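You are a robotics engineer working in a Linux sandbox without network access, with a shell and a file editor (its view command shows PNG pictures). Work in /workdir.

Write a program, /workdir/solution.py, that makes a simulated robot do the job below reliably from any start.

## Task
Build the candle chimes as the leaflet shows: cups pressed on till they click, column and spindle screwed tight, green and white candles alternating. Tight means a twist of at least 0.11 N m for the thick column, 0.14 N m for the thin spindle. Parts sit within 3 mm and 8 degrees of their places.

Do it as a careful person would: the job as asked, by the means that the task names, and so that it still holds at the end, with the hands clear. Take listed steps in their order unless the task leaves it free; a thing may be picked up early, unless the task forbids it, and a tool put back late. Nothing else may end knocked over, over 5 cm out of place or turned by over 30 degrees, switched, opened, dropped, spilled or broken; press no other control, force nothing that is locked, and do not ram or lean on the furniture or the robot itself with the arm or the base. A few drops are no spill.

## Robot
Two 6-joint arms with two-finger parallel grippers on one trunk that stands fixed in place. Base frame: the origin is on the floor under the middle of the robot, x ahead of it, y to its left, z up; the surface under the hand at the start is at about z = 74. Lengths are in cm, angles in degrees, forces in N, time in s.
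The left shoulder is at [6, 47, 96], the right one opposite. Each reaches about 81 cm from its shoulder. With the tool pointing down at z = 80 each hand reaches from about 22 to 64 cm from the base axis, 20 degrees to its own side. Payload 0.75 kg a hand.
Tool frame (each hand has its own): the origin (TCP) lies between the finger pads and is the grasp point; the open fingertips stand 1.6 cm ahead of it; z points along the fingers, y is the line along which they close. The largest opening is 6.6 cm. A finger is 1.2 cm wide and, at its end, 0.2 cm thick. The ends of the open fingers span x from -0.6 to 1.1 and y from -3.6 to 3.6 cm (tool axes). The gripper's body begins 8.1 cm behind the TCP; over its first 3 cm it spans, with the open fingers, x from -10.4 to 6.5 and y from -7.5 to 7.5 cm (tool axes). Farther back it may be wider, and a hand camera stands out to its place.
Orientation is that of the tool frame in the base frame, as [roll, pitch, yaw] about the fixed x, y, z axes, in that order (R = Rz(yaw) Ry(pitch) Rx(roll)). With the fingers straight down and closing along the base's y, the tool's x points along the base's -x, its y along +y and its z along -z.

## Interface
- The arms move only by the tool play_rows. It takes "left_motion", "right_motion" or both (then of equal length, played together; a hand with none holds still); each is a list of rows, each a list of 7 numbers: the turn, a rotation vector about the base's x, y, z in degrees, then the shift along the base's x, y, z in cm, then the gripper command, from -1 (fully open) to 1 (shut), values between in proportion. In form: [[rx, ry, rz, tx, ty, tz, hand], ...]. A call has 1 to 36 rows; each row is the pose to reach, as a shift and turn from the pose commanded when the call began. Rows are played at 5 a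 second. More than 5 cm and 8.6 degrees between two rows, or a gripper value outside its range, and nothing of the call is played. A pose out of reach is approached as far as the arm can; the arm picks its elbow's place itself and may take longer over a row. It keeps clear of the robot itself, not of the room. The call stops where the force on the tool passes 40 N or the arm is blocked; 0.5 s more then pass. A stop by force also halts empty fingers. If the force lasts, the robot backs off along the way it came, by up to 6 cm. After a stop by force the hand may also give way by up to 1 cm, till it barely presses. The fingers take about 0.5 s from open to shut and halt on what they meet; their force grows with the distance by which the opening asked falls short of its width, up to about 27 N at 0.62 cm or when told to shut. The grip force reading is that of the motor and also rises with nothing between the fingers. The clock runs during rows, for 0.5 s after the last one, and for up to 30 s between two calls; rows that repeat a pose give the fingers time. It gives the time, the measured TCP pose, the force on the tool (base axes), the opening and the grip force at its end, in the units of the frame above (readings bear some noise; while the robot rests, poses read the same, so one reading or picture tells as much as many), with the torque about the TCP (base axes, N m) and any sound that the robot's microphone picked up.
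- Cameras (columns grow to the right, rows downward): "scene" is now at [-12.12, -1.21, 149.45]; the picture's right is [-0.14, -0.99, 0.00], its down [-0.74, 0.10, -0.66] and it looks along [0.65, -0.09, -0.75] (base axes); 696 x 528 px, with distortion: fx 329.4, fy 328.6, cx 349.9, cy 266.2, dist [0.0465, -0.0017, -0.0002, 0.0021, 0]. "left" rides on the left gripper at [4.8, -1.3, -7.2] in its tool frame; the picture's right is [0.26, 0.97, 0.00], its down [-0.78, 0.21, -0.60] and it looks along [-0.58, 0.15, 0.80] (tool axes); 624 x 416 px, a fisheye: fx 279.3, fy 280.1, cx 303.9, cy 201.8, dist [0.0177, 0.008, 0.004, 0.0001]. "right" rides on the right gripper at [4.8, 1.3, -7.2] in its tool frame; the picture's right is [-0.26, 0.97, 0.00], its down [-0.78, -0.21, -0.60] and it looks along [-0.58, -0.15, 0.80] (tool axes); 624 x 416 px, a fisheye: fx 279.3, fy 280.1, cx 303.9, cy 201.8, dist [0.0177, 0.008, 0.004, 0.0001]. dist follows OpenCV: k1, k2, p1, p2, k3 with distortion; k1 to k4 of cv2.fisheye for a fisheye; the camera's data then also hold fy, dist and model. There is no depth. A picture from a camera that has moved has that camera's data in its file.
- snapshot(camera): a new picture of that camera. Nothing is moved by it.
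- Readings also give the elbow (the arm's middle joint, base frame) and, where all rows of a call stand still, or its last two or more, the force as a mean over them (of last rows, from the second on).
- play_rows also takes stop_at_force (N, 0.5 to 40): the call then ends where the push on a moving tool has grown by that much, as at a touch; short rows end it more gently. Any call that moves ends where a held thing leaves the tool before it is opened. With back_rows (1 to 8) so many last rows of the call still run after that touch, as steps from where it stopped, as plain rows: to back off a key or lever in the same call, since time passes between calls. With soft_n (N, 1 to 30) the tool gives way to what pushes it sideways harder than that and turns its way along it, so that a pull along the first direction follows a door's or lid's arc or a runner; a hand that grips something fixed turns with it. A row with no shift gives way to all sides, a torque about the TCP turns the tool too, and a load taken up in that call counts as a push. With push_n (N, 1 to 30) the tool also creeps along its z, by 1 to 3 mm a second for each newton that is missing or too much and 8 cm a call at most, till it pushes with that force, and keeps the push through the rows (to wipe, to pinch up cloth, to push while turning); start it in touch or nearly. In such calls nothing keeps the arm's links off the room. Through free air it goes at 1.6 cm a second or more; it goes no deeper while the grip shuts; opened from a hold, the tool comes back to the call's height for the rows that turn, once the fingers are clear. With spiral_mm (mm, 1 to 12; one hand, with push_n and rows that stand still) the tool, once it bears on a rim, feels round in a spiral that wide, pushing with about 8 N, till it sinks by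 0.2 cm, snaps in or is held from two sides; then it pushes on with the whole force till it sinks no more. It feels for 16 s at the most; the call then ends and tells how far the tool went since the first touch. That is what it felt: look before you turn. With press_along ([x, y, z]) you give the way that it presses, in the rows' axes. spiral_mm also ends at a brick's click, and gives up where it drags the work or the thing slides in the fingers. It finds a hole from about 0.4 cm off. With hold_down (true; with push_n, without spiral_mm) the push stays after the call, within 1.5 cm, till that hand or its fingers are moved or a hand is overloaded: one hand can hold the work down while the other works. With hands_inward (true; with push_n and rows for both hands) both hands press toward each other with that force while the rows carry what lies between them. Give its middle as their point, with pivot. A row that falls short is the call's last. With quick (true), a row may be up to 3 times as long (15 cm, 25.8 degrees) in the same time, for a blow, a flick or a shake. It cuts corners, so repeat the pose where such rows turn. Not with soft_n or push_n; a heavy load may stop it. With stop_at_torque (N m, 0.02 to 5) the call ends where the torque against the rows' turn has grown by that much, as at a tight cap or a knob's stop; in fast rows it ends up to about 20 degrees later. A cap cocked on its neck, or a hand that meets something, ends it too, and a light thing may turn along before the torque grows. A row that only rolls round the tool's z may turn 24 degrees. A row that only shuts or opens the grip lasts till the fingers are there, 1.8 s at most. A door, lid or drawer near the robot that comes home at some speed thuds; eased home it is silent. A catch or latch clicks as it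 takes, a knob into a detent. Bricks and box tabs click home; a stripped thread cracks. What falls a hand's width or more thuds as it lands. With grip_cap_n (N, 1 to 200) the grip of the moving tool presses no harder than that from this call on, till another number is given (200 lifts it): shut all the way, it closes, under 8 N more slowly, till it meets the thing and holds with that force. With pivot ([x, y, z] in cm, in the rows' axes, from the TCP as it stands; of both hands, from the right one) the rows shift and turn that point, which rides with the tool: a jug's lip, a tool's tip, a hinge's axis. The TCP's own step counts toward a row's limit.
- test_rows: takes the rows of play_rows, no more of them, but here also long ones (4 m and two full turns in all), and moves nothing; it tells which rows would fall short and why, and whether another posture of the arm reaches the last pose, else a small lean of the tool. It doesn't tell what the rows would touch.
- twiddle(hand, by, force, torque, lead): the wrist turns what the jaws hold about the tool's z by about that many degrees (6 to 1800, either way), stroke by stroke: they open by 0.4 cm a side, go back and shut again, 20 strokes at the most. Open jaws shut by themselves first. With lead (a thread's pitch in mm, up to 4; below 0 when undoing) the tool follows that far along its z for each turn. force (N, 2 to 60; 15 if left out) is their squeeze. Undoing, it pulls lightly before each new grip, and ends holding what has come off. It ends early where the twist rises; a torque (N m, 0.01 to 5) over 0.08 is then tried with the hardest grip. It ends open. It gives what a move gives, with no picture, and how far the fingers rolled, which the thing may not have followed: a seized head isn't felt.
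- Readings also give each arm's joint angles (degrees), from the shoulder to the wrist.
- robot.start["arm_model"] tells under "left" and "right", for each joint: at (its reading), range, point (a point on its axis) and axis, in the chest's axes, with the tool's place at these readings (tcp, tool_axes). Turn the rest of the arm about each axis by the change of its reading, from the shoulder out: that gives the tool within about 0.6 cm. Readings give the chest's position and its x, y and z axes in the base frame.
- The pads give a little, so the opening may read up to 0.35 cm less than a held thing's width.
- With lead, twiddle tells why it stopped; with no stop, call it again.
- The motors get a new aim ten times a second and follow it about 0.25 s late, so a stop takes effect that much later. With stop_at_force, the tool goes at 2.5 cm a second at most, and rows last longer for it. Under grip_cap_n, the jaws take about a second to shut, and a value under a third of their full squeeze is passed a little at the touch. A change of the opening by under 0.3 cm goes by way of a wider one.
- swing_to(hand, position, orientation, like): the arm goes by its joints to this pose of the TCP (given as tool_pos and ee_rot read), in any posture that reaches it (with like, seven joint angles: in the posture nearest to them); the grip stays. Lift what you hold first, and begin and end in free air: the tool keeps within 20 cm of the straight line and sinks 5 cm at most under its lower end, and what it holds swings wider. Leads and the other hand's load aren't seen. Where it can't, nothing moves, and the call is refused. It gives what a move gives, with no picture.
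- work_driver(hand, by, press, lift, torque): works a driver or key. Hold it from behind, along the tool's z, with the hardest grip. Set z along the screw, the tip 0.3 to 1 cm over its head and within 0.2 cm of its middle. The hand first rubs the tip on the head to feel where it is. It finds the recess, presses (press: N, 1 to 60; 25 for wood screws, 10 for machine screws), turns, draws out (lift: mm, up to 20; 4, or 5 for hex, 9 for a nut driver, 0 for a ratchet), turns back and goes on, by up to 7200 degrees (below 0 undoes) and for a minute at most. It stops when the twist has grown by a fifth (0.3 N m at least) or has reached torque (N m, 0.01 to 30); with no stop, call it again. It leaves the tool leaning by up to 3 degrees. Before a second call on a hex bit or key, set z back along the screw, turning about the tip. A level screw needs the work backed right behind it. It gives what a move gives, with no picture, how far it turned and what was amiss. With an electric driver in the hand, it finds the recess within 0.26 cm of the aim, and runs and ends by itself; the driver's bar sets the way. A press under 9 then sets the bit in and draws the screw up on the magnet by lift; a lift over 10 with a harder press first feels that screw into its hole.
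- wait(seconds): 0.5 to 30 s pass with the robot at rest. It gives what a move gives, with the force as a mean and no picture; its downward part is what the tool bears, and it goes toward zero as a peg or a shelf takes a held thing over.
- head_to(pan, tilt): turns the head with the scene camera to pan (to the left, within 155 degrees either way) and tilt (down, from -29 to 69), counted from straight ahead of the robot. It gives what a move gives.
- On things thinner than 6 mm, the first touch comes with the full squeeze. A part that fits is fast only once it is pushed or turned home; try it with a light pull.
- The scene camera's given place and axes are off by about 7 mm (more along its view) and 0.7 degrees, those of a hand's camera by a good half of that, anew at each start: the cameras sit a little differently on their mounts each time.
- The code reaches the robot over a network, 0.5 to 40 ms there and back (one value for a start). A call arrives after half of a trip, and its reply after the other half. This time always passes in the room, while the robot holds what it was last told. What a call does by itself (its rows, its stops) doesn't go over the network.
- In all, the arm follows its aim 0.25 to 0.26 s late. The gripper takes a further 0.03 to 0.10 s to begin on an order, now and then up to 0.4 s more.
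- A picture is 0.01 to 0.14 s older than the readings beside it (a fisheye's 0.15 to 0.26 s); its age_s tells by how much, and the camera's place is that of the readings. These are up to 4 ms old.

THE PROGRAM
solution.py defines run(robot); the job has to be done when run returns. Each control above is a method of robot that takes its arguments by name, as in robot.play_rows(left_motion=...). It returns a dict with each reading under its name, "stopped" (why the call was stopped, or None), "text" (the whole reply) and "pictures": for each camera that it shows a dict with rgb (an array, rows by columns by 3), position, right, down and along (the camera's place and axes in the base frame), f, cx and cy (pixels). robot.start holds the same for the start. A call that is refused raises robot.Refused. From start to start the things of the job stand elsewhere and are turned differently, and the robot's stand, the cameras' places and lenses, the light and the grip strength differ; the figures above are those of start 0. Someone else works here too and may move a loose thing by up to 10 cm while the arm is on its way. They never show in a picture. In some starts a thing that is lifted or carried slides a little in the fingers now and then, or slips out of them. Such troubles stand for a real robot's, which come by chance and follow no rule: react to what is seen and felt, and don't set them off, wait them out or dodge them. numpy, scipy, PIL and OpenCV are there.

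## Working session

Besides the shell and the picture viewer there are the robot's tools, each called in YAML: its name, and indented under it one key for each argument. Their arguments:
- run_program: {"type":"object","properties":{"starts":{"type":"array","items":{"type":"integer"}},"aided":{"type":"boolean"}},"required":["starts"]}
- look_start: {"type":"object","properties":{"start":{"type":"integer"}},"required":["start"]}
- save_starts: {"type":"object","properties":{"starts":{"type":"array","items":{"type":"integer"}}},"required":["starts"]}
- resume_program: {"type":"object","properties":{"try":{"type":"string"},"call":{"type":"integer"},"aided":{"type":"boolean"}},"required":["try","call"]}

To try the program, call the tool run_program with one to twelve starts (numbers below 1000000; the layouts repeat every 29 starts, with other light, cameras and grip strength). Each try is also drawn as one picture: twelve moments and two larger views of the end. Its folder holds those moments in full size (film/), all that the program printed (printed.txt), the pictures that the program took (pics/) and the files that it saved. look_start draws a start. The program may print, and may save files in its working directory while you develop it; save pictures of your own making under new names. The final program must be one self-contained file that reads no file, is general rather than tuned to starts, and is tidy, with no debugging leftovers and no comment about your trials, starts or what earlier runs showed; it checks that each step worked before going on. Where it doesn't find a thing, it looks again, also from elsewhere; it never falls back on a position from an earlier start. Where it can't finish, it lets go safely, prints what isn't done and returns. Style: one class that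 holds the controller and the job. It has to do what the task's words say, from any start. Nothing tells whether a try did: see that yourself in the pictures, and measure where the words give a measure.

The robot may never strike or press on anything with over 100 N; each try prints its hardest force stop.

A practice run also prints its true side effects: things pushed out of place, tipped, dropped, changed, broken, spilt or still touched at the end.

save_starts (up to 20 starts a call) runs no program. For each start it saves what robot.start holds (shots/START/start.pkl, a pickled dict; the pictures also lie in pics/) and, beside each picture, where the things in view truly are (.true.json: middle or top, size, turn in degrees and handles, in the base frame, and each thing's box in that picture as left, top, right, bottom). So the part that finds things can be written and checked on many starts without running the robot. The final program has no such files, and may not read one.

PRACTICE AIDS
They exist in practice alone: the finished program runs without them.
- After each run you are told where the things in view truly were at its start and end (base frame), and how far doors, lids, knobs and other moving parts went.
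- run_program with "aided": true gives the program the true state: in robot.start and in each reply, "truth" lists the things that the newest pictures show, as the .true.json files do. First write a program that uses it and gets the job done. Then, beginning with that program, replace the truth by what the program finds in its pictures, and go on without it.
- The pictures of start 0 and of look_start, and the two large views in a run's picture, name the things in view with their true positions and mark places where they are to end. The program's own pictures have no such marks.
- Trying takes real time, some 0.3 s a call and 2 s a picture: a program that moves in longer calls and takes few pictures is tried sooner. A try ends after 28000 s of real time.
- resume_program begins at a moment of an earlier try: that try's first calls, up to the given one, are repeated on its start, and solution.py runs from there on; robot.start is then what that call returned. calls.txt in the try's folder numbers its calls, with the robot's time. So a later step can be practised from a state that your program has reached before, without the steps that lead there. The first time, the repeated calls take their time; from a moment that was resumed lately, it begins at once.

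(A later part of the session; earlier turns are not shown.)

run_program:
  starts: [168,169,170,171,172,173,174,175,176,177,178,179]
  aided: true

```text
start 168: the program ran to its end; ended at 1260 s after 693 calls; force stops 1, the hardest at 40 N; side effects: none; picture: runs/054_start168/film.png
truly, at the start (base frame, cm): chimes foot middle [25.4, 19.8, 75.1], turned -27.0 degrees; green chime candle middle [50.0, 38.1, 77.6], turned -81.0 degrees; white chime candle middle [50.8, 33.2, 77.6], turned -81.0 degrees; green chime candle middle [51.6, 28.3, 77.6], turned -81.0 degrees; white chime candle middle [52.4, 23.3, 77.6], turned -81.0 degrees; bell bar middle [27.8, -7.7, 74.9], turned 5.0 degrees; bell middle [22.3, -34.5, 75.3], turned 53.0 degrees; bell middle [31.6, -29.0, 75.3], turned 30.0 degrees; fan wheel middle [49.8, -33.9, 75.7], turned -163.0 degrees; clover striker middle [49.0, -5.2, 79.0], turned -72.0 degrees; clover striker middle [50.7, -11.0, 79.0], turned -72.0 degrees; candle cup middle [27.1, 3.0, 75.4], turned 169.0 degrees; candle cup middle [44.0, 36.6, 75.4], turned 149.0 degrees; candle cup middle [24.8, 41.9, 75.4], turned -96.0 degrees; candle cup middle [42.9, 21.3, 75.4], turned -47.0 degrees; thick column middle [21.9, 35.0, 77.8], turned 45.0 degrees
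truly, at the end (base frame, cm): chimes foot middle [30.5, 5.1, 75.1], turned -31.0 degrees; green chime candle middle [25.4, 3.8, 79.2], turned 15.0 degrees; white chime candle middle [31.8, 0.0, 79.2], turned 179.0 degrees; green chime candle middle [35.6, 6.4, 79.2], turned -105.0 degrees; white chime candle middle [29.2, 10.2, 79.2], turned 90.0 degrees; bell bar middle [30.5, 5.2, 82.5], turned -27.0 degrees; bell middle [34.4, 3.1, 83.6], turned 11.0 degrees; bell middle [26.5, 7.3, 83.6], turned -117.0 degrees; fan wheel middle [30.5, 5.2, 90.3], turned -99.0 degrees; clover striker middle [29.4, -1.6, 87.8], turned -12.0 degrees; clover striker middle [31.6, 11.9, 87.8], turned -128.0 degrees; candle cup middle [35.6, 6.4, 76.2], turned 172.0 degrees; candle cup middle [25.4, 3.8, 76.2], turned 89.0 degrees; candle cup middle [31.8, 0.0, 76.2], turned -80.0 degrees; candle cup middle [29.2, 10.2, 76.2], turned -79.0 degrees; thick column middle [30.5, 5.1, 79.2], turned -42.0 degrees
346 spindle 1 has left the fingers.
585 striker 2 has not gone onto its seat.
596 striker 2 has not gone onto its seat.
608 striker 2 has not gone onto its seat.
648 striker 1 has not gone onto its seat.
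693 The chimes are built.
690:striker 693:clear_hands [0.36, 0.3] cpu 194

start 169: the program ran to its end; ended at 973 s after 556 calls; force stops 0; side effects: none; picture: runs/054_start169/film.png
truly, at the start (base frame, cm): chimes foot middle [52.1, 3.0, 75.1], turned 167.0 degrees; green chime candle middle [55.2, 30.9, 77.6], turned -91.0 degrees; white chime candle middle [55.1, 25.9, 77.6], turned -91.0 degrees; green chime candle middle [55.1, 20.9, 77.6], turned -91.0 degrees; white chime candle middle [55.0, 15.9, 77.6], turned -91.0 degrees; bell bar middle [62.8, -34.6, 74.9], turned -47.0 degrees; bell middle [35.3, -15.6, 75.3], turned 164.0 degrees; bell middle [36.7, -7.3, 75.3], turned 63.0 degrees; fan wheel middle [47.9, -43.9, 75.7], turned -64.0 degrees; clover striker middle [51.7, -20.1, 79.0], turned -54.0 degrees; clover striker middle [55.3, -25.0, 79.0], turned -54.0 degrees; candle cup middle [44.8, 17.2, 75.4], turned -120.0 degrees; candle cup middle [38.3, 28.9, 75.4], turned -69.0 degrees; candle cup middle [35.1, 22.8, 75.4], turned -84.0 degrees; candle cup middle [34.6, 7.6, 75.4], turned 36.0 degrees; thick column middle [58.1, 38.0, 77.8], turned 71.0 degrees
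truly, at the end (base frame, cm): chimes foot middle [31.5, 6.0, 75.1], turned 159.0 degrees; green chime candle middle [33.6, 1.1, 79.2], turned 99.0 degrees; white chime candle middle [26.7, 3.8, 79.2], turned -22.0 degrees; green chime candle middle [29.3, 10.7, 79.2], turned -51.0 degrees; white chime candle middle [36.3, 8.0, 79.2], turned 69.0 degrees; bell bar middle [31.5, 5.9, 82.5], turned 72.0 degrees; bell middle [30.1, 1.7, 83.6], turned 175.0 degrees; bell middle [32.9, 10.2, 83.6], turned 75.0 degrees; fan wheel middle [31.5, 6.0, 90.3], turned -20.0 degrees; clover striker middle [37.9, 3.6, 87.8], turned 73.0 degrees; clover striker middle [25.0, 8.2, 87.8], turned 70.0 degrees; candle cup middle [36.3, 8.1, 76.2], turned -147.0 degrees; candle cup middle [33.6, 1.2, 76.2], turned -104.0 degrees; candle cup middle [29.4, 10.7, 76.2], turned -105.0 degrees; candle cup middle [26.7, 3.8, 76.2], turned 16.0 degrees; thick column middle [31.5, 6.0, 79.2], turned 100.0 degrees
556 The chimes are built.
553:striker 556:clear_hands [0.32, 0.29] cpu 146

start 170: the program ran to its end; ended at 1139 s after 656 calls; force stops 0; side effects: none; picture: runs/054_start170/film.png
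truly, at the start (base frame, cm): chimes foot middle [57.4, -3.3, 75.1], turned -26.0 degrees; green chime candle middle [47.3, 27.1, 77.6], turned -89.0 degrees; white chime candle middle [47.4, 22.1, 77.6], turned -89.0 degrees; green chime candle middle [47.5, 17.1, 77.6], turned -89.0 degrees; white chime candle middle [47.6, 12.1, 77.6], turned -89.0 degrees; bell bar middle [34.9, -4.1, 74.9], turned -44.0 degrees; bell middle [38.9, -28.5, 75.3], turned -129.0 degrees; bell middle [56.3, -25.3, 75.3], turned 23.0 degrees; fan wheel middle [60.4, -47.5, 75.7], turned -180.0 degrees; clover striker middle [62.4, -19.4, 79.0], turned -82.0 degrees; clover striker middle [63.2, -25.5, 79.0], turned -82.0 degrees; candle cup middle [53.9, 31.5, 75.4], turned 47.0 degrees; candle cup middle [43.5, 36.6, 75.4], turned -118.0 degrees; candle cup middle [58.7, 11.2, 75.4], turned 95.0 degrees; candle cup middle [61.9, 43.8, 75.4], turned 0.0 degrees; thick column middle [34.7, 3.8, 77.8], turned -10.0 degrees
truly, at the end (base frame, cm): chimes foot middle [37.6, 5.3, 75.1], turned -28.0 degrees; green chime candle middle [42.6, 6.8, 79.2], turned 62.0 degrees; white chime candle middle [36.1, 10.3, 79.2], turned -163.0 degrees; green chime candle middle [32.6, 3.8, 79.2], turned -58.0 degrees; white chime candle middle [39.1, 0.3, 79.2], turned -13.0 degrees; bell bar middle [37.5, 5.3, 82.5], turned -25.0 degrees; bell middle [41.6, 3.5, 83.6], turned 145.0 degrees; bell middle [33.5, 7.3, 83.6], turned 73.0 degrees; fan wheel middle [37.6, 5.3, 90.3], turned -120.0 degrees; clover striker middle [34.1, -0.7, 87.8], turned 151.0 degrees; clover striker middle [41.0, 11.2, 87.8], turned -120.0 degrees; candle cup middle [42.6, 6.9, 76.2], turned 19.0 degrees; candle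 cup middle [32.6, 3.8, 76.2], turned -140.0 degrees; candle cup middle [39.1, 0.3, 76.2], turned 64.0 degrees; candle cup middle [36.1, 10.4, 76.2], turned -43.0 degrees; thick column middle [37.6, 5.3, 79.2], turned 138.0 degrees
128 cup 3 has not gone onto its seat.
220 column 1 has not gone onto its seat.
599 striker 1 has not gone onto its seat.
656 The chimes are built.
653:striker 656:clear_hands [0.31, 0.42] cpu 169

start 171: the program ran to its end; ended at 1046 s after 625 calls; force stops 0; side effects: none; picture: runs/054_start171/film.png
truly, at the start (base frame, cm): chimes foot middle [52.5, 3.8, 75.1], turned -175.0 degrees; green chime candle middle [57.1, 32.1, 77.6], turned -97.0 degrees; white chime candle middle [56.5, 27.1, 77.6], turned -97.0 degrees; green chime candle middle [55.9, 22.1, 77.6], turned -97.0 degrees; white chime candle middle [55.3, 17.2, 77.6], turned -97.0 degrees; bell bar middle [35.4, -16.2, 76.1], turned -116.0 degrees; bell middle [41.3, -32.6, 75.3], turned -142.0 degrees; bell middle [32.4, 5.9, 75.3], turned 68.0 degrees; fan wheel middle [58.8, -48.5, 75.7], turned -126.0 degrees; clover striker middle [54.6, -24.7, 79.0], turned -75.0 degrees; clover striker middle [56.1, -30.6, 79.0], turned -75.0 degrees; candle cup middle [46.7, 23.5, 75.4], turned 24.0 degrees; candle cup middle [48.6, 33.5, 75.4], turned 153.0 degrees; candle cup middle [53.9, -17.5, 75.4], turned -128.0 degrees; candle cup middle [30.0, 19.5, 75.4], turned 76.0 degrees; thick column middle [62.0, 17.4, 77.8], turned 65.0 degrees
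truly, at the end (base frame, cm): chimes foot middle [34.2, 4.5, 75.1], turned -176.0 degrees; green chime candle middle [38.2, 1.1, 79.2], turned 49.0 degrees; white chime candle middle [30.8, 0.5, 79.2], turned -11.0 degrees; green chime candle middle [30.2, 7.8, 79.2], turned 19.0 degrees; white chime candle middle [37.7, 8.5, 79.2], turned 123.0 degrees; bell bar middle [34.2, 4.4, 82.5], turned -83.0 degrees; bell middle [33.7, 8.8, 83.6], turned -73.0 degrees; bell middle [34.8, -0.1, 83.6], turned 60.0 degrees; fan wheel middle [34.2, 4.5, 90.3], turned 3.0 degrees; clover striker middle [41.1, 4.9, 87.8], turned 95.0 degrees; clover striker middle [27.3, 4.2, 87.8], turned -88.0 degrees; candle cup middle [30.2, 7.9, 76.2], turned -2.0 degrees; candle cup middle [30.8, 0.5, 76.2], turned 123.0 degrees; candle cup middle [38.2, 1.1, 76.2], turned -65.0 degrees; candle cup middle [37.6, 8.4, 76.2], turned 64.0 degrees; thick column middle [34.2, 4.5, 79.2], turned -168.0 degrees
625 The chimes are built.
622:striker 625:clear_hands [0.32, 0.27] cpu 151

start 172: the program ran to its end; ended at 1123 s after 674 calls; force stops 0; side effects: none; picture: runs/054_start172/film.png
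truly, at the start (base frame, cm): chimes foot middle [55.1, 3.7, 75.1], turned 149.0 degrees; green chime candle middle [52.7, 42.1, 77.6], turned -81.0 degrees; white chime candle middle [53.4, 37.2, 77.6], turned -81.0 degrees; green chime candle middle [54.2, 32.2, 77.6], turned -81.0 degrees; white chime candle middle [54.9, 27.3, 77.6], turned -81.0 degrees; bell bar middle [54.9, -27.6, 74.9], turned 150.0 degrees; bell middle [34.1, -27.7, 75.3], turned -6.0 degrees; bell middle [35.6, -7.7, 75.3], turned 23.0 degrees; fan wheel middle [42.1, -42.3, 75.7], turned 165.0 degrees; clover striker middle [57.3, -14.4, 79.0], turned -86.0 degrees; clover striker middle [57.7, -20.5, 79.0], turned -86.0 degrees; candle cup middle [33.9, 39.1, 75.4], turned -11.0 degrees; candle cup middle [25.6, 7.8, 75.4], turned 170.0 degrees; candle cup middle [32.7, 5.1, 75.4], turned 123.0 degrees; candle cup middle [74.5, 29.4, 75.4], turned 47.0 degrees; thick column middle [46.3, 20.2, 77.8], turned -140.0 degrees
truly, at the end (base frame, cm): chimes foot middle [36.1, 5.6, 75.1], turned 148.0 degrees; green chime candle middle [37.3, 0.6, 79.2], turned 73.0 degrees; white chime candle middle [31.0, 4.4, 79.2], turned -17.0 degrees; green chime candle middle [35.0, 10.7, 79.2], turned -62.0 degrees; white chime candle middle [41.2, 6.8, 79.2], turned 58.0 degrees; bell bar middle [36.2, 5.7, 82.5], turned -119.0 degrees; bell middle [34.0, 1.7, 83.6], turned -60.0 degrees; bell middle [38.3, 9.6, 83.6], turned -5.0 degrees; fan wheel middle [36.2, 5.6, 90.3], turned -28.0 degrees; clover striker middle [30.1, 8.8, 87.8], turned -121.0 degrees; clover striker middle [42.2, 2.3, 87.8], turned -117.0 degrees; candle cup middle [31.0, 4.4, 76.2], turned -56.0 degrees; candle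 cup middle [35.0, 10.7, 76.2], turned 171.0 degrees; candle cup middle [41.2, 6.8, 76.2], turned 140.0 degrees; candle cup middle [37.3, 0.5, 76.2], turned -20.0 degrees; thick column middle [36.1, 5.6, 79.2], turned 32.0 degrees
674 The chimes are built.
671:striker 674:clear_hands [0.23, 0.31] cpu 167

start 173: the program ran to its end; ended at 915 s after 526 calls; force stops 0; side effects: none; picture: runs/054_start173/film.png
truly, at the start (base frame, cm): chimes foot middle [25.8, -4.8, 75.1], turned 35.0 degrees; green chime candle middle [37.4, 32.1, 77.6], turned -65.0 degrees; white chime candle middle [39.6, 27.6, 77.6], turned -65.0 degrees; green chime candle middle [41.7, 23.1, 77.6], turned -65.0 degrees; white chime candle middle [43.8, 18.6, 77.6], turned -65.0 degrees; bell bar middle [33.7, -23.1, 74.9], turned 107.0 degrees; bell middle [28.4, -32.8, 75.3], turned 96.0 degrees; bell middle [31.8, -43.0, 75.3], turned -110.0 degrees; fan wheel middle [49.6, -47.2, 75.7], turned 3.0 degrees; clover striker middle [49.4, -22.0, 79.0], turned -104.0 degrees; clover striker middle [47.8, -27.9, 79.0], turned -104.0 degrees; candle cup middle [47.1, -7.9, 75.4], turned -79.0 degrees; candle cup middle [24.6, 34.5, 75.4], turned -12.0 degrees; candle cup middle [54.5, -3.0, 75.4], turned 109.0 degrees; candle cup middle [28.2, 15.7, 75.4], turned -141.0 degrees; thick column middle [57.7, 11.9, 77.8], turned 40.0 degrees
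truly, at the end (base frame, cm): chimes foot middle [29.4, 1.0, 75.1], turned 36.0 degrees; green chime candle middle [34.6, 0.2, 79.2], turned 51.0 degrees; white chime candle middle [28.6, -4.2, 79.2], turned 126.0 degrees; green chime candle middle [24.2, 1.8, 79.2], turned 126.0 degrees; white chime candle middle [30.2, 6.2, 79.2], turned 96.0 degrees; bell bar middle [29.4, 0.9, 82.5], turned 128.0 degrees; bell middle [32.2, -2.6, 83.6], turned 59.0 degrees; bell middle [26.6, 4.4, 83.6], turned 109.0 degrees; fan wheel middle [29.4, 1.0, 90.3], turned 40.0 degrees; clover striker middle [24.0, -3.5, 87.8], turned -51.0 degrees; clover striker middle [34.6, 5.4, 87.8], turned 132.0 degrees; candle cup middle [24.2, 1.8, 76.2], turned 29.0 degrees; candle cup middle [28.6, -4.2, 76.2], turned 51.0 degrees; candle cup middle [34.6, 0.2, 76.2], turned 132.0 degrees; candle cup middle [30.2, 6.2, 76.2], turned -150.0 degrees; thick column middle [29.4, 1.0, 79.2], turned 175.0 degrees
526 The chimes are built.
523:striker 526:clear_hands [0.24, 0.26] cpu 125

start 174: the program ran to its end; ended at 1152 s after 657 calls; force stops 0; side effects: none; picture: runs/054_start174/film.png
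truly, at the start (base frame, cm): chimes foot middle [38.9, -5.7, 75.1], turned -80.0 degrees; green chime candle middle [41.4, 27.6, 77.6], turned -103.0 degrees; white chime candle middle [40.4, 22.7, 77.6], turned -103.0 degrees; green chime candle middle [39.3, 17.8, 77.6], turned -103.0 degrees; white chime candle middle [38.2, 12.9, 77.6], turned -103.0 degrees; bell bar middle [58.5, -4.9, 74.9], turned -23.0 degrees; bell middle [25.5, -13.5, 75.3], turned -169.0 degrees; bell middle [62.7, -27.3, 75.3], turned -63.0 degrees; fan wheel middle [47.2, -44.7, 75.7], turned 172.0 degrees; clover striker middle [46.2, -21.0, 79.0], turned -87.0 degrees; clover striker middle [46.4, -27.1, 79.0], turned -87.0 degrees; candle cup middle [61.7, 1.5, 75.4], turned 8.0 degrees; candle cup middle [25.4, 31.1, 75.4], turned 167.0 degrees; candle cup middle [30.7, 7.8, 75.4], turned -4.0 degrees; candle cup middle [49.6, 22.0, 75.4], turned 1.0 degrees; thick column middle [32.2, 19.4, 77.8], turned -47.0 degrees
truly, at the end (base frame, cm): chimes foot middle [30.2, 2.0, 75.1], turned -83.0 degrees; green chime candle middle [26.1, 5.2, 79.2], turned 81.0 degrees; white chime candle middle [33.4, 6.1, 79.2], turned -9.0 degrees; green chime candle middle [34.2, -1.2, 79.2], turned 142.0 degrees; white chime candle middle [26.9, -2.1, 79.2], turned -83.0 degrees; bell bar middle [30.2, 2.0, 82.5], turned -81.0 degrees; bell middle [30.9, -2.4, 83.6], turned 96.0 degrees; bell middle [29.5, 6.4, 83.6], turned -9.0 degrees; fan wheel middle [30.1, 2.0, 90.3], turned -172.0 degrees; clover striker middle [36.9, 2.9, 87.8], turned 99.0 degrees; clover striker middle [23.3, 1.1, 87.8], turned -82.0 degrees; candle cup middle [34.3, -1.2, 76.2], turned -59.0 degrees; candle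 cup middle [33.4, 6.1, 76.2], turned 149.0 degrees; candle cup middle [26.9, -2.1, 76.2], turned 134.0 degrees; candle cup middle [26.1, 5.2, 76.2], turned -32.0 degrees; thick column middle [30.2, 2.0, 79.2], turned 93.0 degrees
128 cup 4 has left the fingers.
657 The chimes are built.
654:striker 657:clear_hands [0.26, 0.45] cpu 195

start 175: the program ran to its end; ended at 1092 s after 629 calls; force stops 0; side effects: none; picture: runs/054_start175/film.png
truly, at the start (base frame, cm): chimes foot middle [43.2, -11.2, 75.1], turned 100.0 degrees; green chime candle middle [47.7, 20.2, 77.6], turned -102.0 degrees; white chime candle middle [46.6, 15.3, 77.6], turned -102.0 degrees; green chime candle middle [45.6, 10.4, 77.6], turned -102.0 degrees; white chime candle middle [44.5, 5.6, 77.6], turned -102.0 degrees; bell bar middle [28.7, -39.9, 74.9], turned -122.0 degrees; bell middle [31.3, -28.2, 75.3], turned 40.0 degrees; bell middle [29.5, -11.3, 75.3], turned 131.0 degrees; fan wheel middle [54.0, -41.3, 75.7], turned -106.0 degrees; clover striker middle [59.4, -15.4, 79.0], turned -80.0 degrees; clover striker middle [60.3, -21.4, 79.0], turned -80.0 degrees; candle cup middle [49.3, 30.3, 75.4], turned -38.0 degrees; candle cup middle [38.4, 10.2, 75.4], turned -167.0 degrees; candle cup middle [59.0, 6.2, 75.4], turned 16.0 degrees; candle cup middle [64.5, -3.1, 75.4], turned 169.0 degrees; thick column middle [62.0, 28.1, 77.8], turned -10.0 degrees
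truly, at the end (base frame, cm): chimes foot middle [33.4, 2.3, 75.1], turned 100.0 degrees; green chime candle middle [37.8, -0.7, 79.2], turned 25.0 degrees; white chime candle middle [30.4, -2.0, 79.2], turned 8.0 degrees; green chime candle middle [29.2, 5.3, 79.2], turned 55.0 degrees; white chime candle middle [36.4, 6.7, 79.2], turned 145.0 degrees; bell bar middle [33.4, 2.2, 82.5], turned 102.0 degrees; bell middle [34.3, -2.1, 83.6], turned 68.0 degrees; bell middle [32.4, 6.6, 83.6], turned 143.0 degrees; fan wheel middle [33.4, 2.3, 90.3], turned -172.0 degrees; clover striker middle [26.6, 1.3, 87.8], turned -80.0 degrees; clover striker middle [40.3, 3.4, 87.8], turned -80.0 degrees; candle cup middle [30.4, -2.0, 76.2], turned -87.0 degrees; candle cup middle [36.4, 6.6, 76.2], turned -177.0 degrees; candle cup middle [29.1, 5.3, 76.2], turned -149.0 degrees; candle cup middle [37.7, -0.7, 76.2], turned -104.0 degrees; thick column middle [33.4, 2.3, 79.2], turned -98.0 degrees
629 The chimes are built.
626:striker 629:clear_hands [0.32, 0.31] cpu 154

start 176: the program ran to its end; ended at 908 s after 542 calls; force stops 0; side effects: none; picture: runs/054_start176/film.png
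truly, at the start (base frame, cm): chimes foot middle [38.1, -11.7, 75.1], turned 110.0 degrees; green chime candle middle [43.5, 17.1, 77.6], turned -98.0 degrees; white chime candle middle [42.8, 12.2, 77.6], turned -98.0 degrees; green chime candle middle [42.1, 7.2, 77.6], turned -98.0 degrees; white chime candle middle [41.5, 2.3, 77.6], turned -98.0 degrees; bell bar middle [35.0, -27.6, 76.0], turned -20.0 degrees; bell middle [51.6, -17.6, 75.3], turned -87.0 degrees; bell middle [51.6, -27.0, 75.3], turned 103.0 degrees; fan wheel middle [46.9, -53.2, 75.7], turned 133.0 degrees; clover striker middle [45.6, -27.9, 79.0], turned -91.0 degrees; clover striker middle [45.4, -33.9, 79.0], turned -91.0 degrees; candle cup middle [33.0, 14.3, 75.4], turned -130.0 degrees; candle cup middle [22.9, 5.3, 75.4], turned -133.0 degrees; candle cup middle [21.2, -4.8, 75.4], turned -110.0 degrees; candle cup middle [51.5, 7.9, 75.4], turned -64.0 degrees; thick column middle [58.1, 23.5, 77.8], turned 0.0 degrees
truly, at the end (base frame, cm): chimes foot middle [29.9, -2.1, 75.1], turned 109.0 degrees; green chime candle middle [25.2, 0.3, 79.2], turned 34.0 degrees; white chime candle middle [32.2, 2.6, 79.2], turned 49.0 degrees; green chime candle middle [34.6, -4.4, 79.2], turned 94.0 degrees; white chime candle middle [27.5, -6.7, 79.2], turned -144.0 degrees; bell bar middle [29.9, -2.0, 82.5], turned 112.0 degrees; bell middle [28.2, 2.2, 83.6], turned 39.0 degrees; bell middle [31.6, -6.1, 83.6], turned 50.0 degrees; fan wheel middle [29.9, -2.1, 90.3], turned -161.0 degrees; clover striker middle [36.3, 0.1, 87.8], turned 109.0 degrees; clover striker middle [23.3, -4.3, 87.8], turned -71.0 degrees; candle cup middle [25.2, 0.2, 76.2], turned -141.0 degrees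; candle cup middle [34.6, -4.4, 76.2], turned -159.0 degrees; candle cup middle [27.6, -6.8, 76.2], turned -122.0 degrees; candle cup middle [32.2, 2.6, 76.2], turned -76.0 degrees; thick column middle [29.9, -2.1, 79.2], turned -27.0 degrees
401 candle 1 has not gone onto its seat.
542 The chimes are built.
539:striker 542:clear_hands [0.32, 0.47] cpu 141

start 177: the program ran to its end; ended at 1312 s after 722 calls; force stops 0; side effects: none; picture: runs/054_start177/film.png
truly, at the start (base frame, cm): chimes foot middle [48.6, -13.2, 75.1], turned 98.0 degrees; green chime candle middle [55.5, 19.4, 77.6], turned -104.0 degrees; white chime candle middle [54.4, 14.6, 77.6], turned -104.0 degrees; green chime candle middle [53.2, 9.7, 77.6], turned -104.0 degrees; white chime candle middle [52.0, 4.9, 77.6], turned -104.0 degrees; bell bar middle [32.1, -4.1, 74.9], turned -16.0 degrees; bell middle [33.3, -41.4, 75.3], turned -126.0 degrees; bell middle [46.3, -42.8, 75.3], turned -77.0 degrees; fan wheel middle [41.4, -62.6, 75.7], turned -142.0 degrees; clover striker middle [58.9, -32.4, 79.0], turned -106.0 degrees; clover striker middle [57.2, -38.2, 79.0], turned -106.0 degrees; candle cup middle [34.7, -12.7, 75.4], turned -113.0 degrees; candle cup middle [61.7, -9.9, 75.4], turned -163.0 degrees; candle cup middle [36.3, 12.2, 75.4], turned 113.0 degrees; candle cup middle [31.0, 22.5, 75.4], turned -160.0 degrees; thick column middle [50.7, 34.3, 77.8], turned 103.0 degrees
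truly, at the end (base frame, cm): chimes foot middle [33.3, 1.3, 75.1], turned 97.0 degrees; green chime candle middle [29.2, 4.5, 79.2], turned -9.0 degrees; white chime candle middle [36.5, 5.4, 79.2], turned 84.0 degrees; green chime candle middle [37.4, -1.9, 79.2], turned 127.0 degrees; white chime candle middle [30.1, -2.9, 79.2], turned -69.0 degrees; bell bar middle [33.4, 1.4, 82.5], turned -84.0 degrees; bell middle [32.9, 5.8, 83.6], turned -114.0 degrees; bell middle [33.9, -3.2, 83.6], turned -43.0 degrees; fan wheel middle [33.3, 1.3, 90.3], turned 7.0 degrees; clover striker middle [40.1, 2.1, 87.8], turned -83.0 degrees; clover striker middle [26.5, 0.5, 87.8], turned -83.0 degrees; candle cup middle [30.1, -2.8, 76.2], turned -109.0 degrees; candle cup middle [36.6, 5.4, 76.2], turned -107.0 degrees; candle cup middle [37.4, -2.0, 76.2], turned 73.0 degrees; candle cup middle [29.2, 4.5, 76.2], turned -121.0 degrees; thick column middle [33.3, 1.3, 79.2], turned 153.0 degrees
54 bar 1 has left the fingers.
63 bar 1 has shifted.
67 bar 1 has shifted.
130 cup 1 has left the fingers.
357 spindle 1 has not gone onto its seat.
722 The chimes are built.
719:striker 722:clear_hands [0.27, 0.25] cpu 278

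start 178: the program ran to its end; ended at 1067 s after 611 calls; force stops 0; side effects: none; picture: runs/054_start178/film.png
truly, at the start (base frame, cm): chimes foot middle [40.5, -6.4, 75.1], turned -117.0 degrees; green chime candle middle [44.5, 24.9, 77.6], turned -92.0 degrees; white chime candle middle [44.3, 19.9, 77.6], turned -92.0 degrees; green chime candle middle [44.2, 14.9, 77.6], turned -92.0 degrees; white chime candle middle [44.1, 9.9, 77.6], turned -92.0 degrees; bell bar middle [58.0, -37.5, 74.9], turned -152.0 degrees; bell middle [31.3, -23.3, 75.3], turned 131.0 degrees; bell middle [25.4, -9.6, 75.3], turned 129.0 degrees; fan wheel middle [43.1, -48.0, 75.7], turned -174.0 degrees; clover striker middle [49.9, -22.8, 79.0], turned -57.0 degrees; clover striker middle [53.1, -28.0, 79.0], turned -57.0 degrees; candle cup middle [36.1, 29.3, 75.4], turned -106.0 degrees; candle cup middle [28.8, 15.8, 75.4], turned 3.0 degrees; candle cup middle [58.6, -5.7, 75.4], turned 57.0 degrees; candle cup middle [52.2, 16.5, 75.4], turned -13.0 degrees; thick column middle [25.1, 0.7, 77.8], turned 102.0 degrees
truly, at the end (base frame, cm): chimes foot middle [31.6, 2.5, 75.1], turned -123.0 degrees; green chime candle middle [36.7, 3.6, 79.2], turned 57.0 degrees; white chime candle middle [30.6, 7.6, 79.2], turned -168.0 degrees; green chime candle middle [26.6, 1.3, 79.2], turned -78.0 degrees; white chime candle middle [32.7, -2.6, 79.2], turned -108.0 degrees; bell bar middle [31.7, 2.4, 82.5], turned -30.0 degrees; bell middle [27.8, 4.8, 83.6], turned 42.0 degrees; bell middle [35.6, 0.2, 83.6], turned 101.0 degrees; fan wheel middle [31.6, 2.5, 90.3], turned -120.0 degrees; clover striker middle [28.2, -3.5, 87.8],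 turned -31.0 degrees; clover striker middle [35.1, 8.3, 87.8], turned 60.0 degrees; candle cup middle [30.5, 7.6, 76.2], turned -139.0 degrees; candle cup middle [32.7, -2.6, 76.2], turned -15.0 degrees; candle cup middle [36.8, 3.6, 76.2], turned 150.0 degrees; candle cup middle [26.5, 1.4, 76.2], turned -62.0 degrees; thick column middle [31.6, 2.5, 79.2], turned -113.0 degrees
258 bar 1 has not gone onto its seat.
448 candle 1 or its seat has shifted.
450 candle 1 or its seat has shifted.
550 striker 1 has not gone onto its seat.
611 The chimes are built.
608:striker 611:clear_hands [0.28, 0.33] cpu 162

start 179: the program ran to its end; ended at 1028 s after 587 calls; force stops 0; side effects: none; picture: runs/054_start179/film.png
truly, at the start (base frame, cm): chimes foot middle [56.6, -8.0, 75.1], turned 6.0 degrees; green chime candle middle [59.2, 24.0, 77.6], turned -67.0 degrees; white chime candle middle [61.2, 19.4, 77.6], turned -67.0 degrees; green chime candle middle [63.2, 14.8, 77.6], turned -67.0 degrees; white chime candle middle [65.2, 10.2, 77.6], turned -67.0 degrees; bell bar middle [44.0, -21.1, 75.8], turned -78.0 degrees; bell middle [29.4, -18.1, 75.3], turned 15.0 degrees; bell middle [42.6, -4.3, 75.3], turned 88.0 degrees; fan wheel middle [50.1, -45.9, 75.7], turned 60.0 degrees; clover striker middle [63.6, -21.3, 79.0], turned -107.0 degrees; clover striker middle [61.8, -27.2, 79.0], turned -107.0 degrees; candle cup middle [35.7, 17.0, 75.4], turned 129.0 degrees; candle cup middle [38.5, 26.0, 75.4], turned -13.0 degrees; candle cup middle [34.6, -24.2, 75.4], turned -18.0 degrees; candle cup middle [53.9, 33.7, 75.4], turned 15.0 degrees; thick column middle [29.4, 27.2, 77.8], turned 154.0 degrees
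truly, at the end (base frame, cm): chimes foot middle [35.1, 3.6, 75.1], turned 6.0 degrees; green chime candle middle [31.0, 6.9, 79.2], turned -8.0 degrees; white chime candle middle [38.4, 7.7, 79.2], turned 141.0 degrees; green chime candle middle [39.2, 0.3, 79.2], turned -173.0 degrees; white chime candle middle [31.8, -0.5, 79.2], turned -9.0 degrees; bell bar middle [35.1, 3.7, 82.5], turned -81.0 degrees; bell middle [34.3, 8.1, 83.6], turned -109.0 degrees; bell middle [35.8, -0.7, 83.6], turned 98.0 degrees; fan wheel middle [35.0, 3.6, 90.3], turned 9.0 degrees; clover striker middle [28.2, 2.5, 87.8], turned -81.0 degrees; clover striker middle [41.7, 4.6, 87.8], turned -77.0 degrees; candle cup middle [31.8, -0.5, 76.2], turned 116.0 degrees; candle cup middle [31.0, 6.9, 76.2], turned -33.0 degrees; candle cup middle [39.1, 0.3, 76.2], turned 4.0 degrees; candle cup middle [38.3, 7.7, 76.2], turned -31.0 degrees; thick column middle [35.1, 3.6, 79.2], turned -16.0 degrees
562 striker 2 has not gone onto its seat.
587 The chimes are built.
584:striker 587:clear_hands [0.25, 0.35] cpu 146
```

```bash
cd /workdir; ls; ls src dev; wc -l src/*.py dev/main.py; cat dev/stub.py; cat dev/build.sh
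```

```text
dev
m.png
m1.png
pics
runs
shots
solution.py
src
start0
dev:
D.pkl
W.pkl
__pycache__
at.py
ba.py
bar.py
bellfit.py
bellset.py
build.sh
cache
cam.py
cl.py
drop.py
drop2.py
ed.py
exp.py
fp.py
fs.py
harness.py
jd.py
lay.py
lg.sh
lib.py
main.py
mock.py
mon.sh
mont.py
off.py
par.json
plot.py
rp.py
rt.py
run.py
sc.py
sel.py
sh.py
shapes.py
slides.py
src_032
src_037
src_041
src_047
src_052
src_old
ss.py
stub.py
sym.py
symf.sh
t1.py
t10.py
t11.py
t12.py
t13.py
t14.py
t15.py
t16.py
t17.py
t18.py
t19.py
t2.py
t20.py
t21.py
t22.py
t23.py
t24.py
t25.py
t26.py
t27.py
t3.py
t4.py
t5.py
t6.py
t7.py
t8.py
t9.py
tb.py
track.py
zb.py

src:
a_head.py
b_filter.py
c_motion.py
d_plan.py
e_find.py
f_job.py
   679 src/a_head.py
   277 src/b_filter.py
   178 src/c_motion.py
   198 src/d_plan.py
   302 src/e_find.py
   563 src/f_job.py
  2197 dev/main.py
  4394 total
import os,sys
os.environ['OMP_NUM_THREADS']='1'; os.environ['OPENBLAS_NUM_THREADS']='1'
sys.path.insert(0,'/workdir/dev')
from run import go
def run(robot): go(robot)
cd /workdir; cat src/*.py > dev/main.py
```

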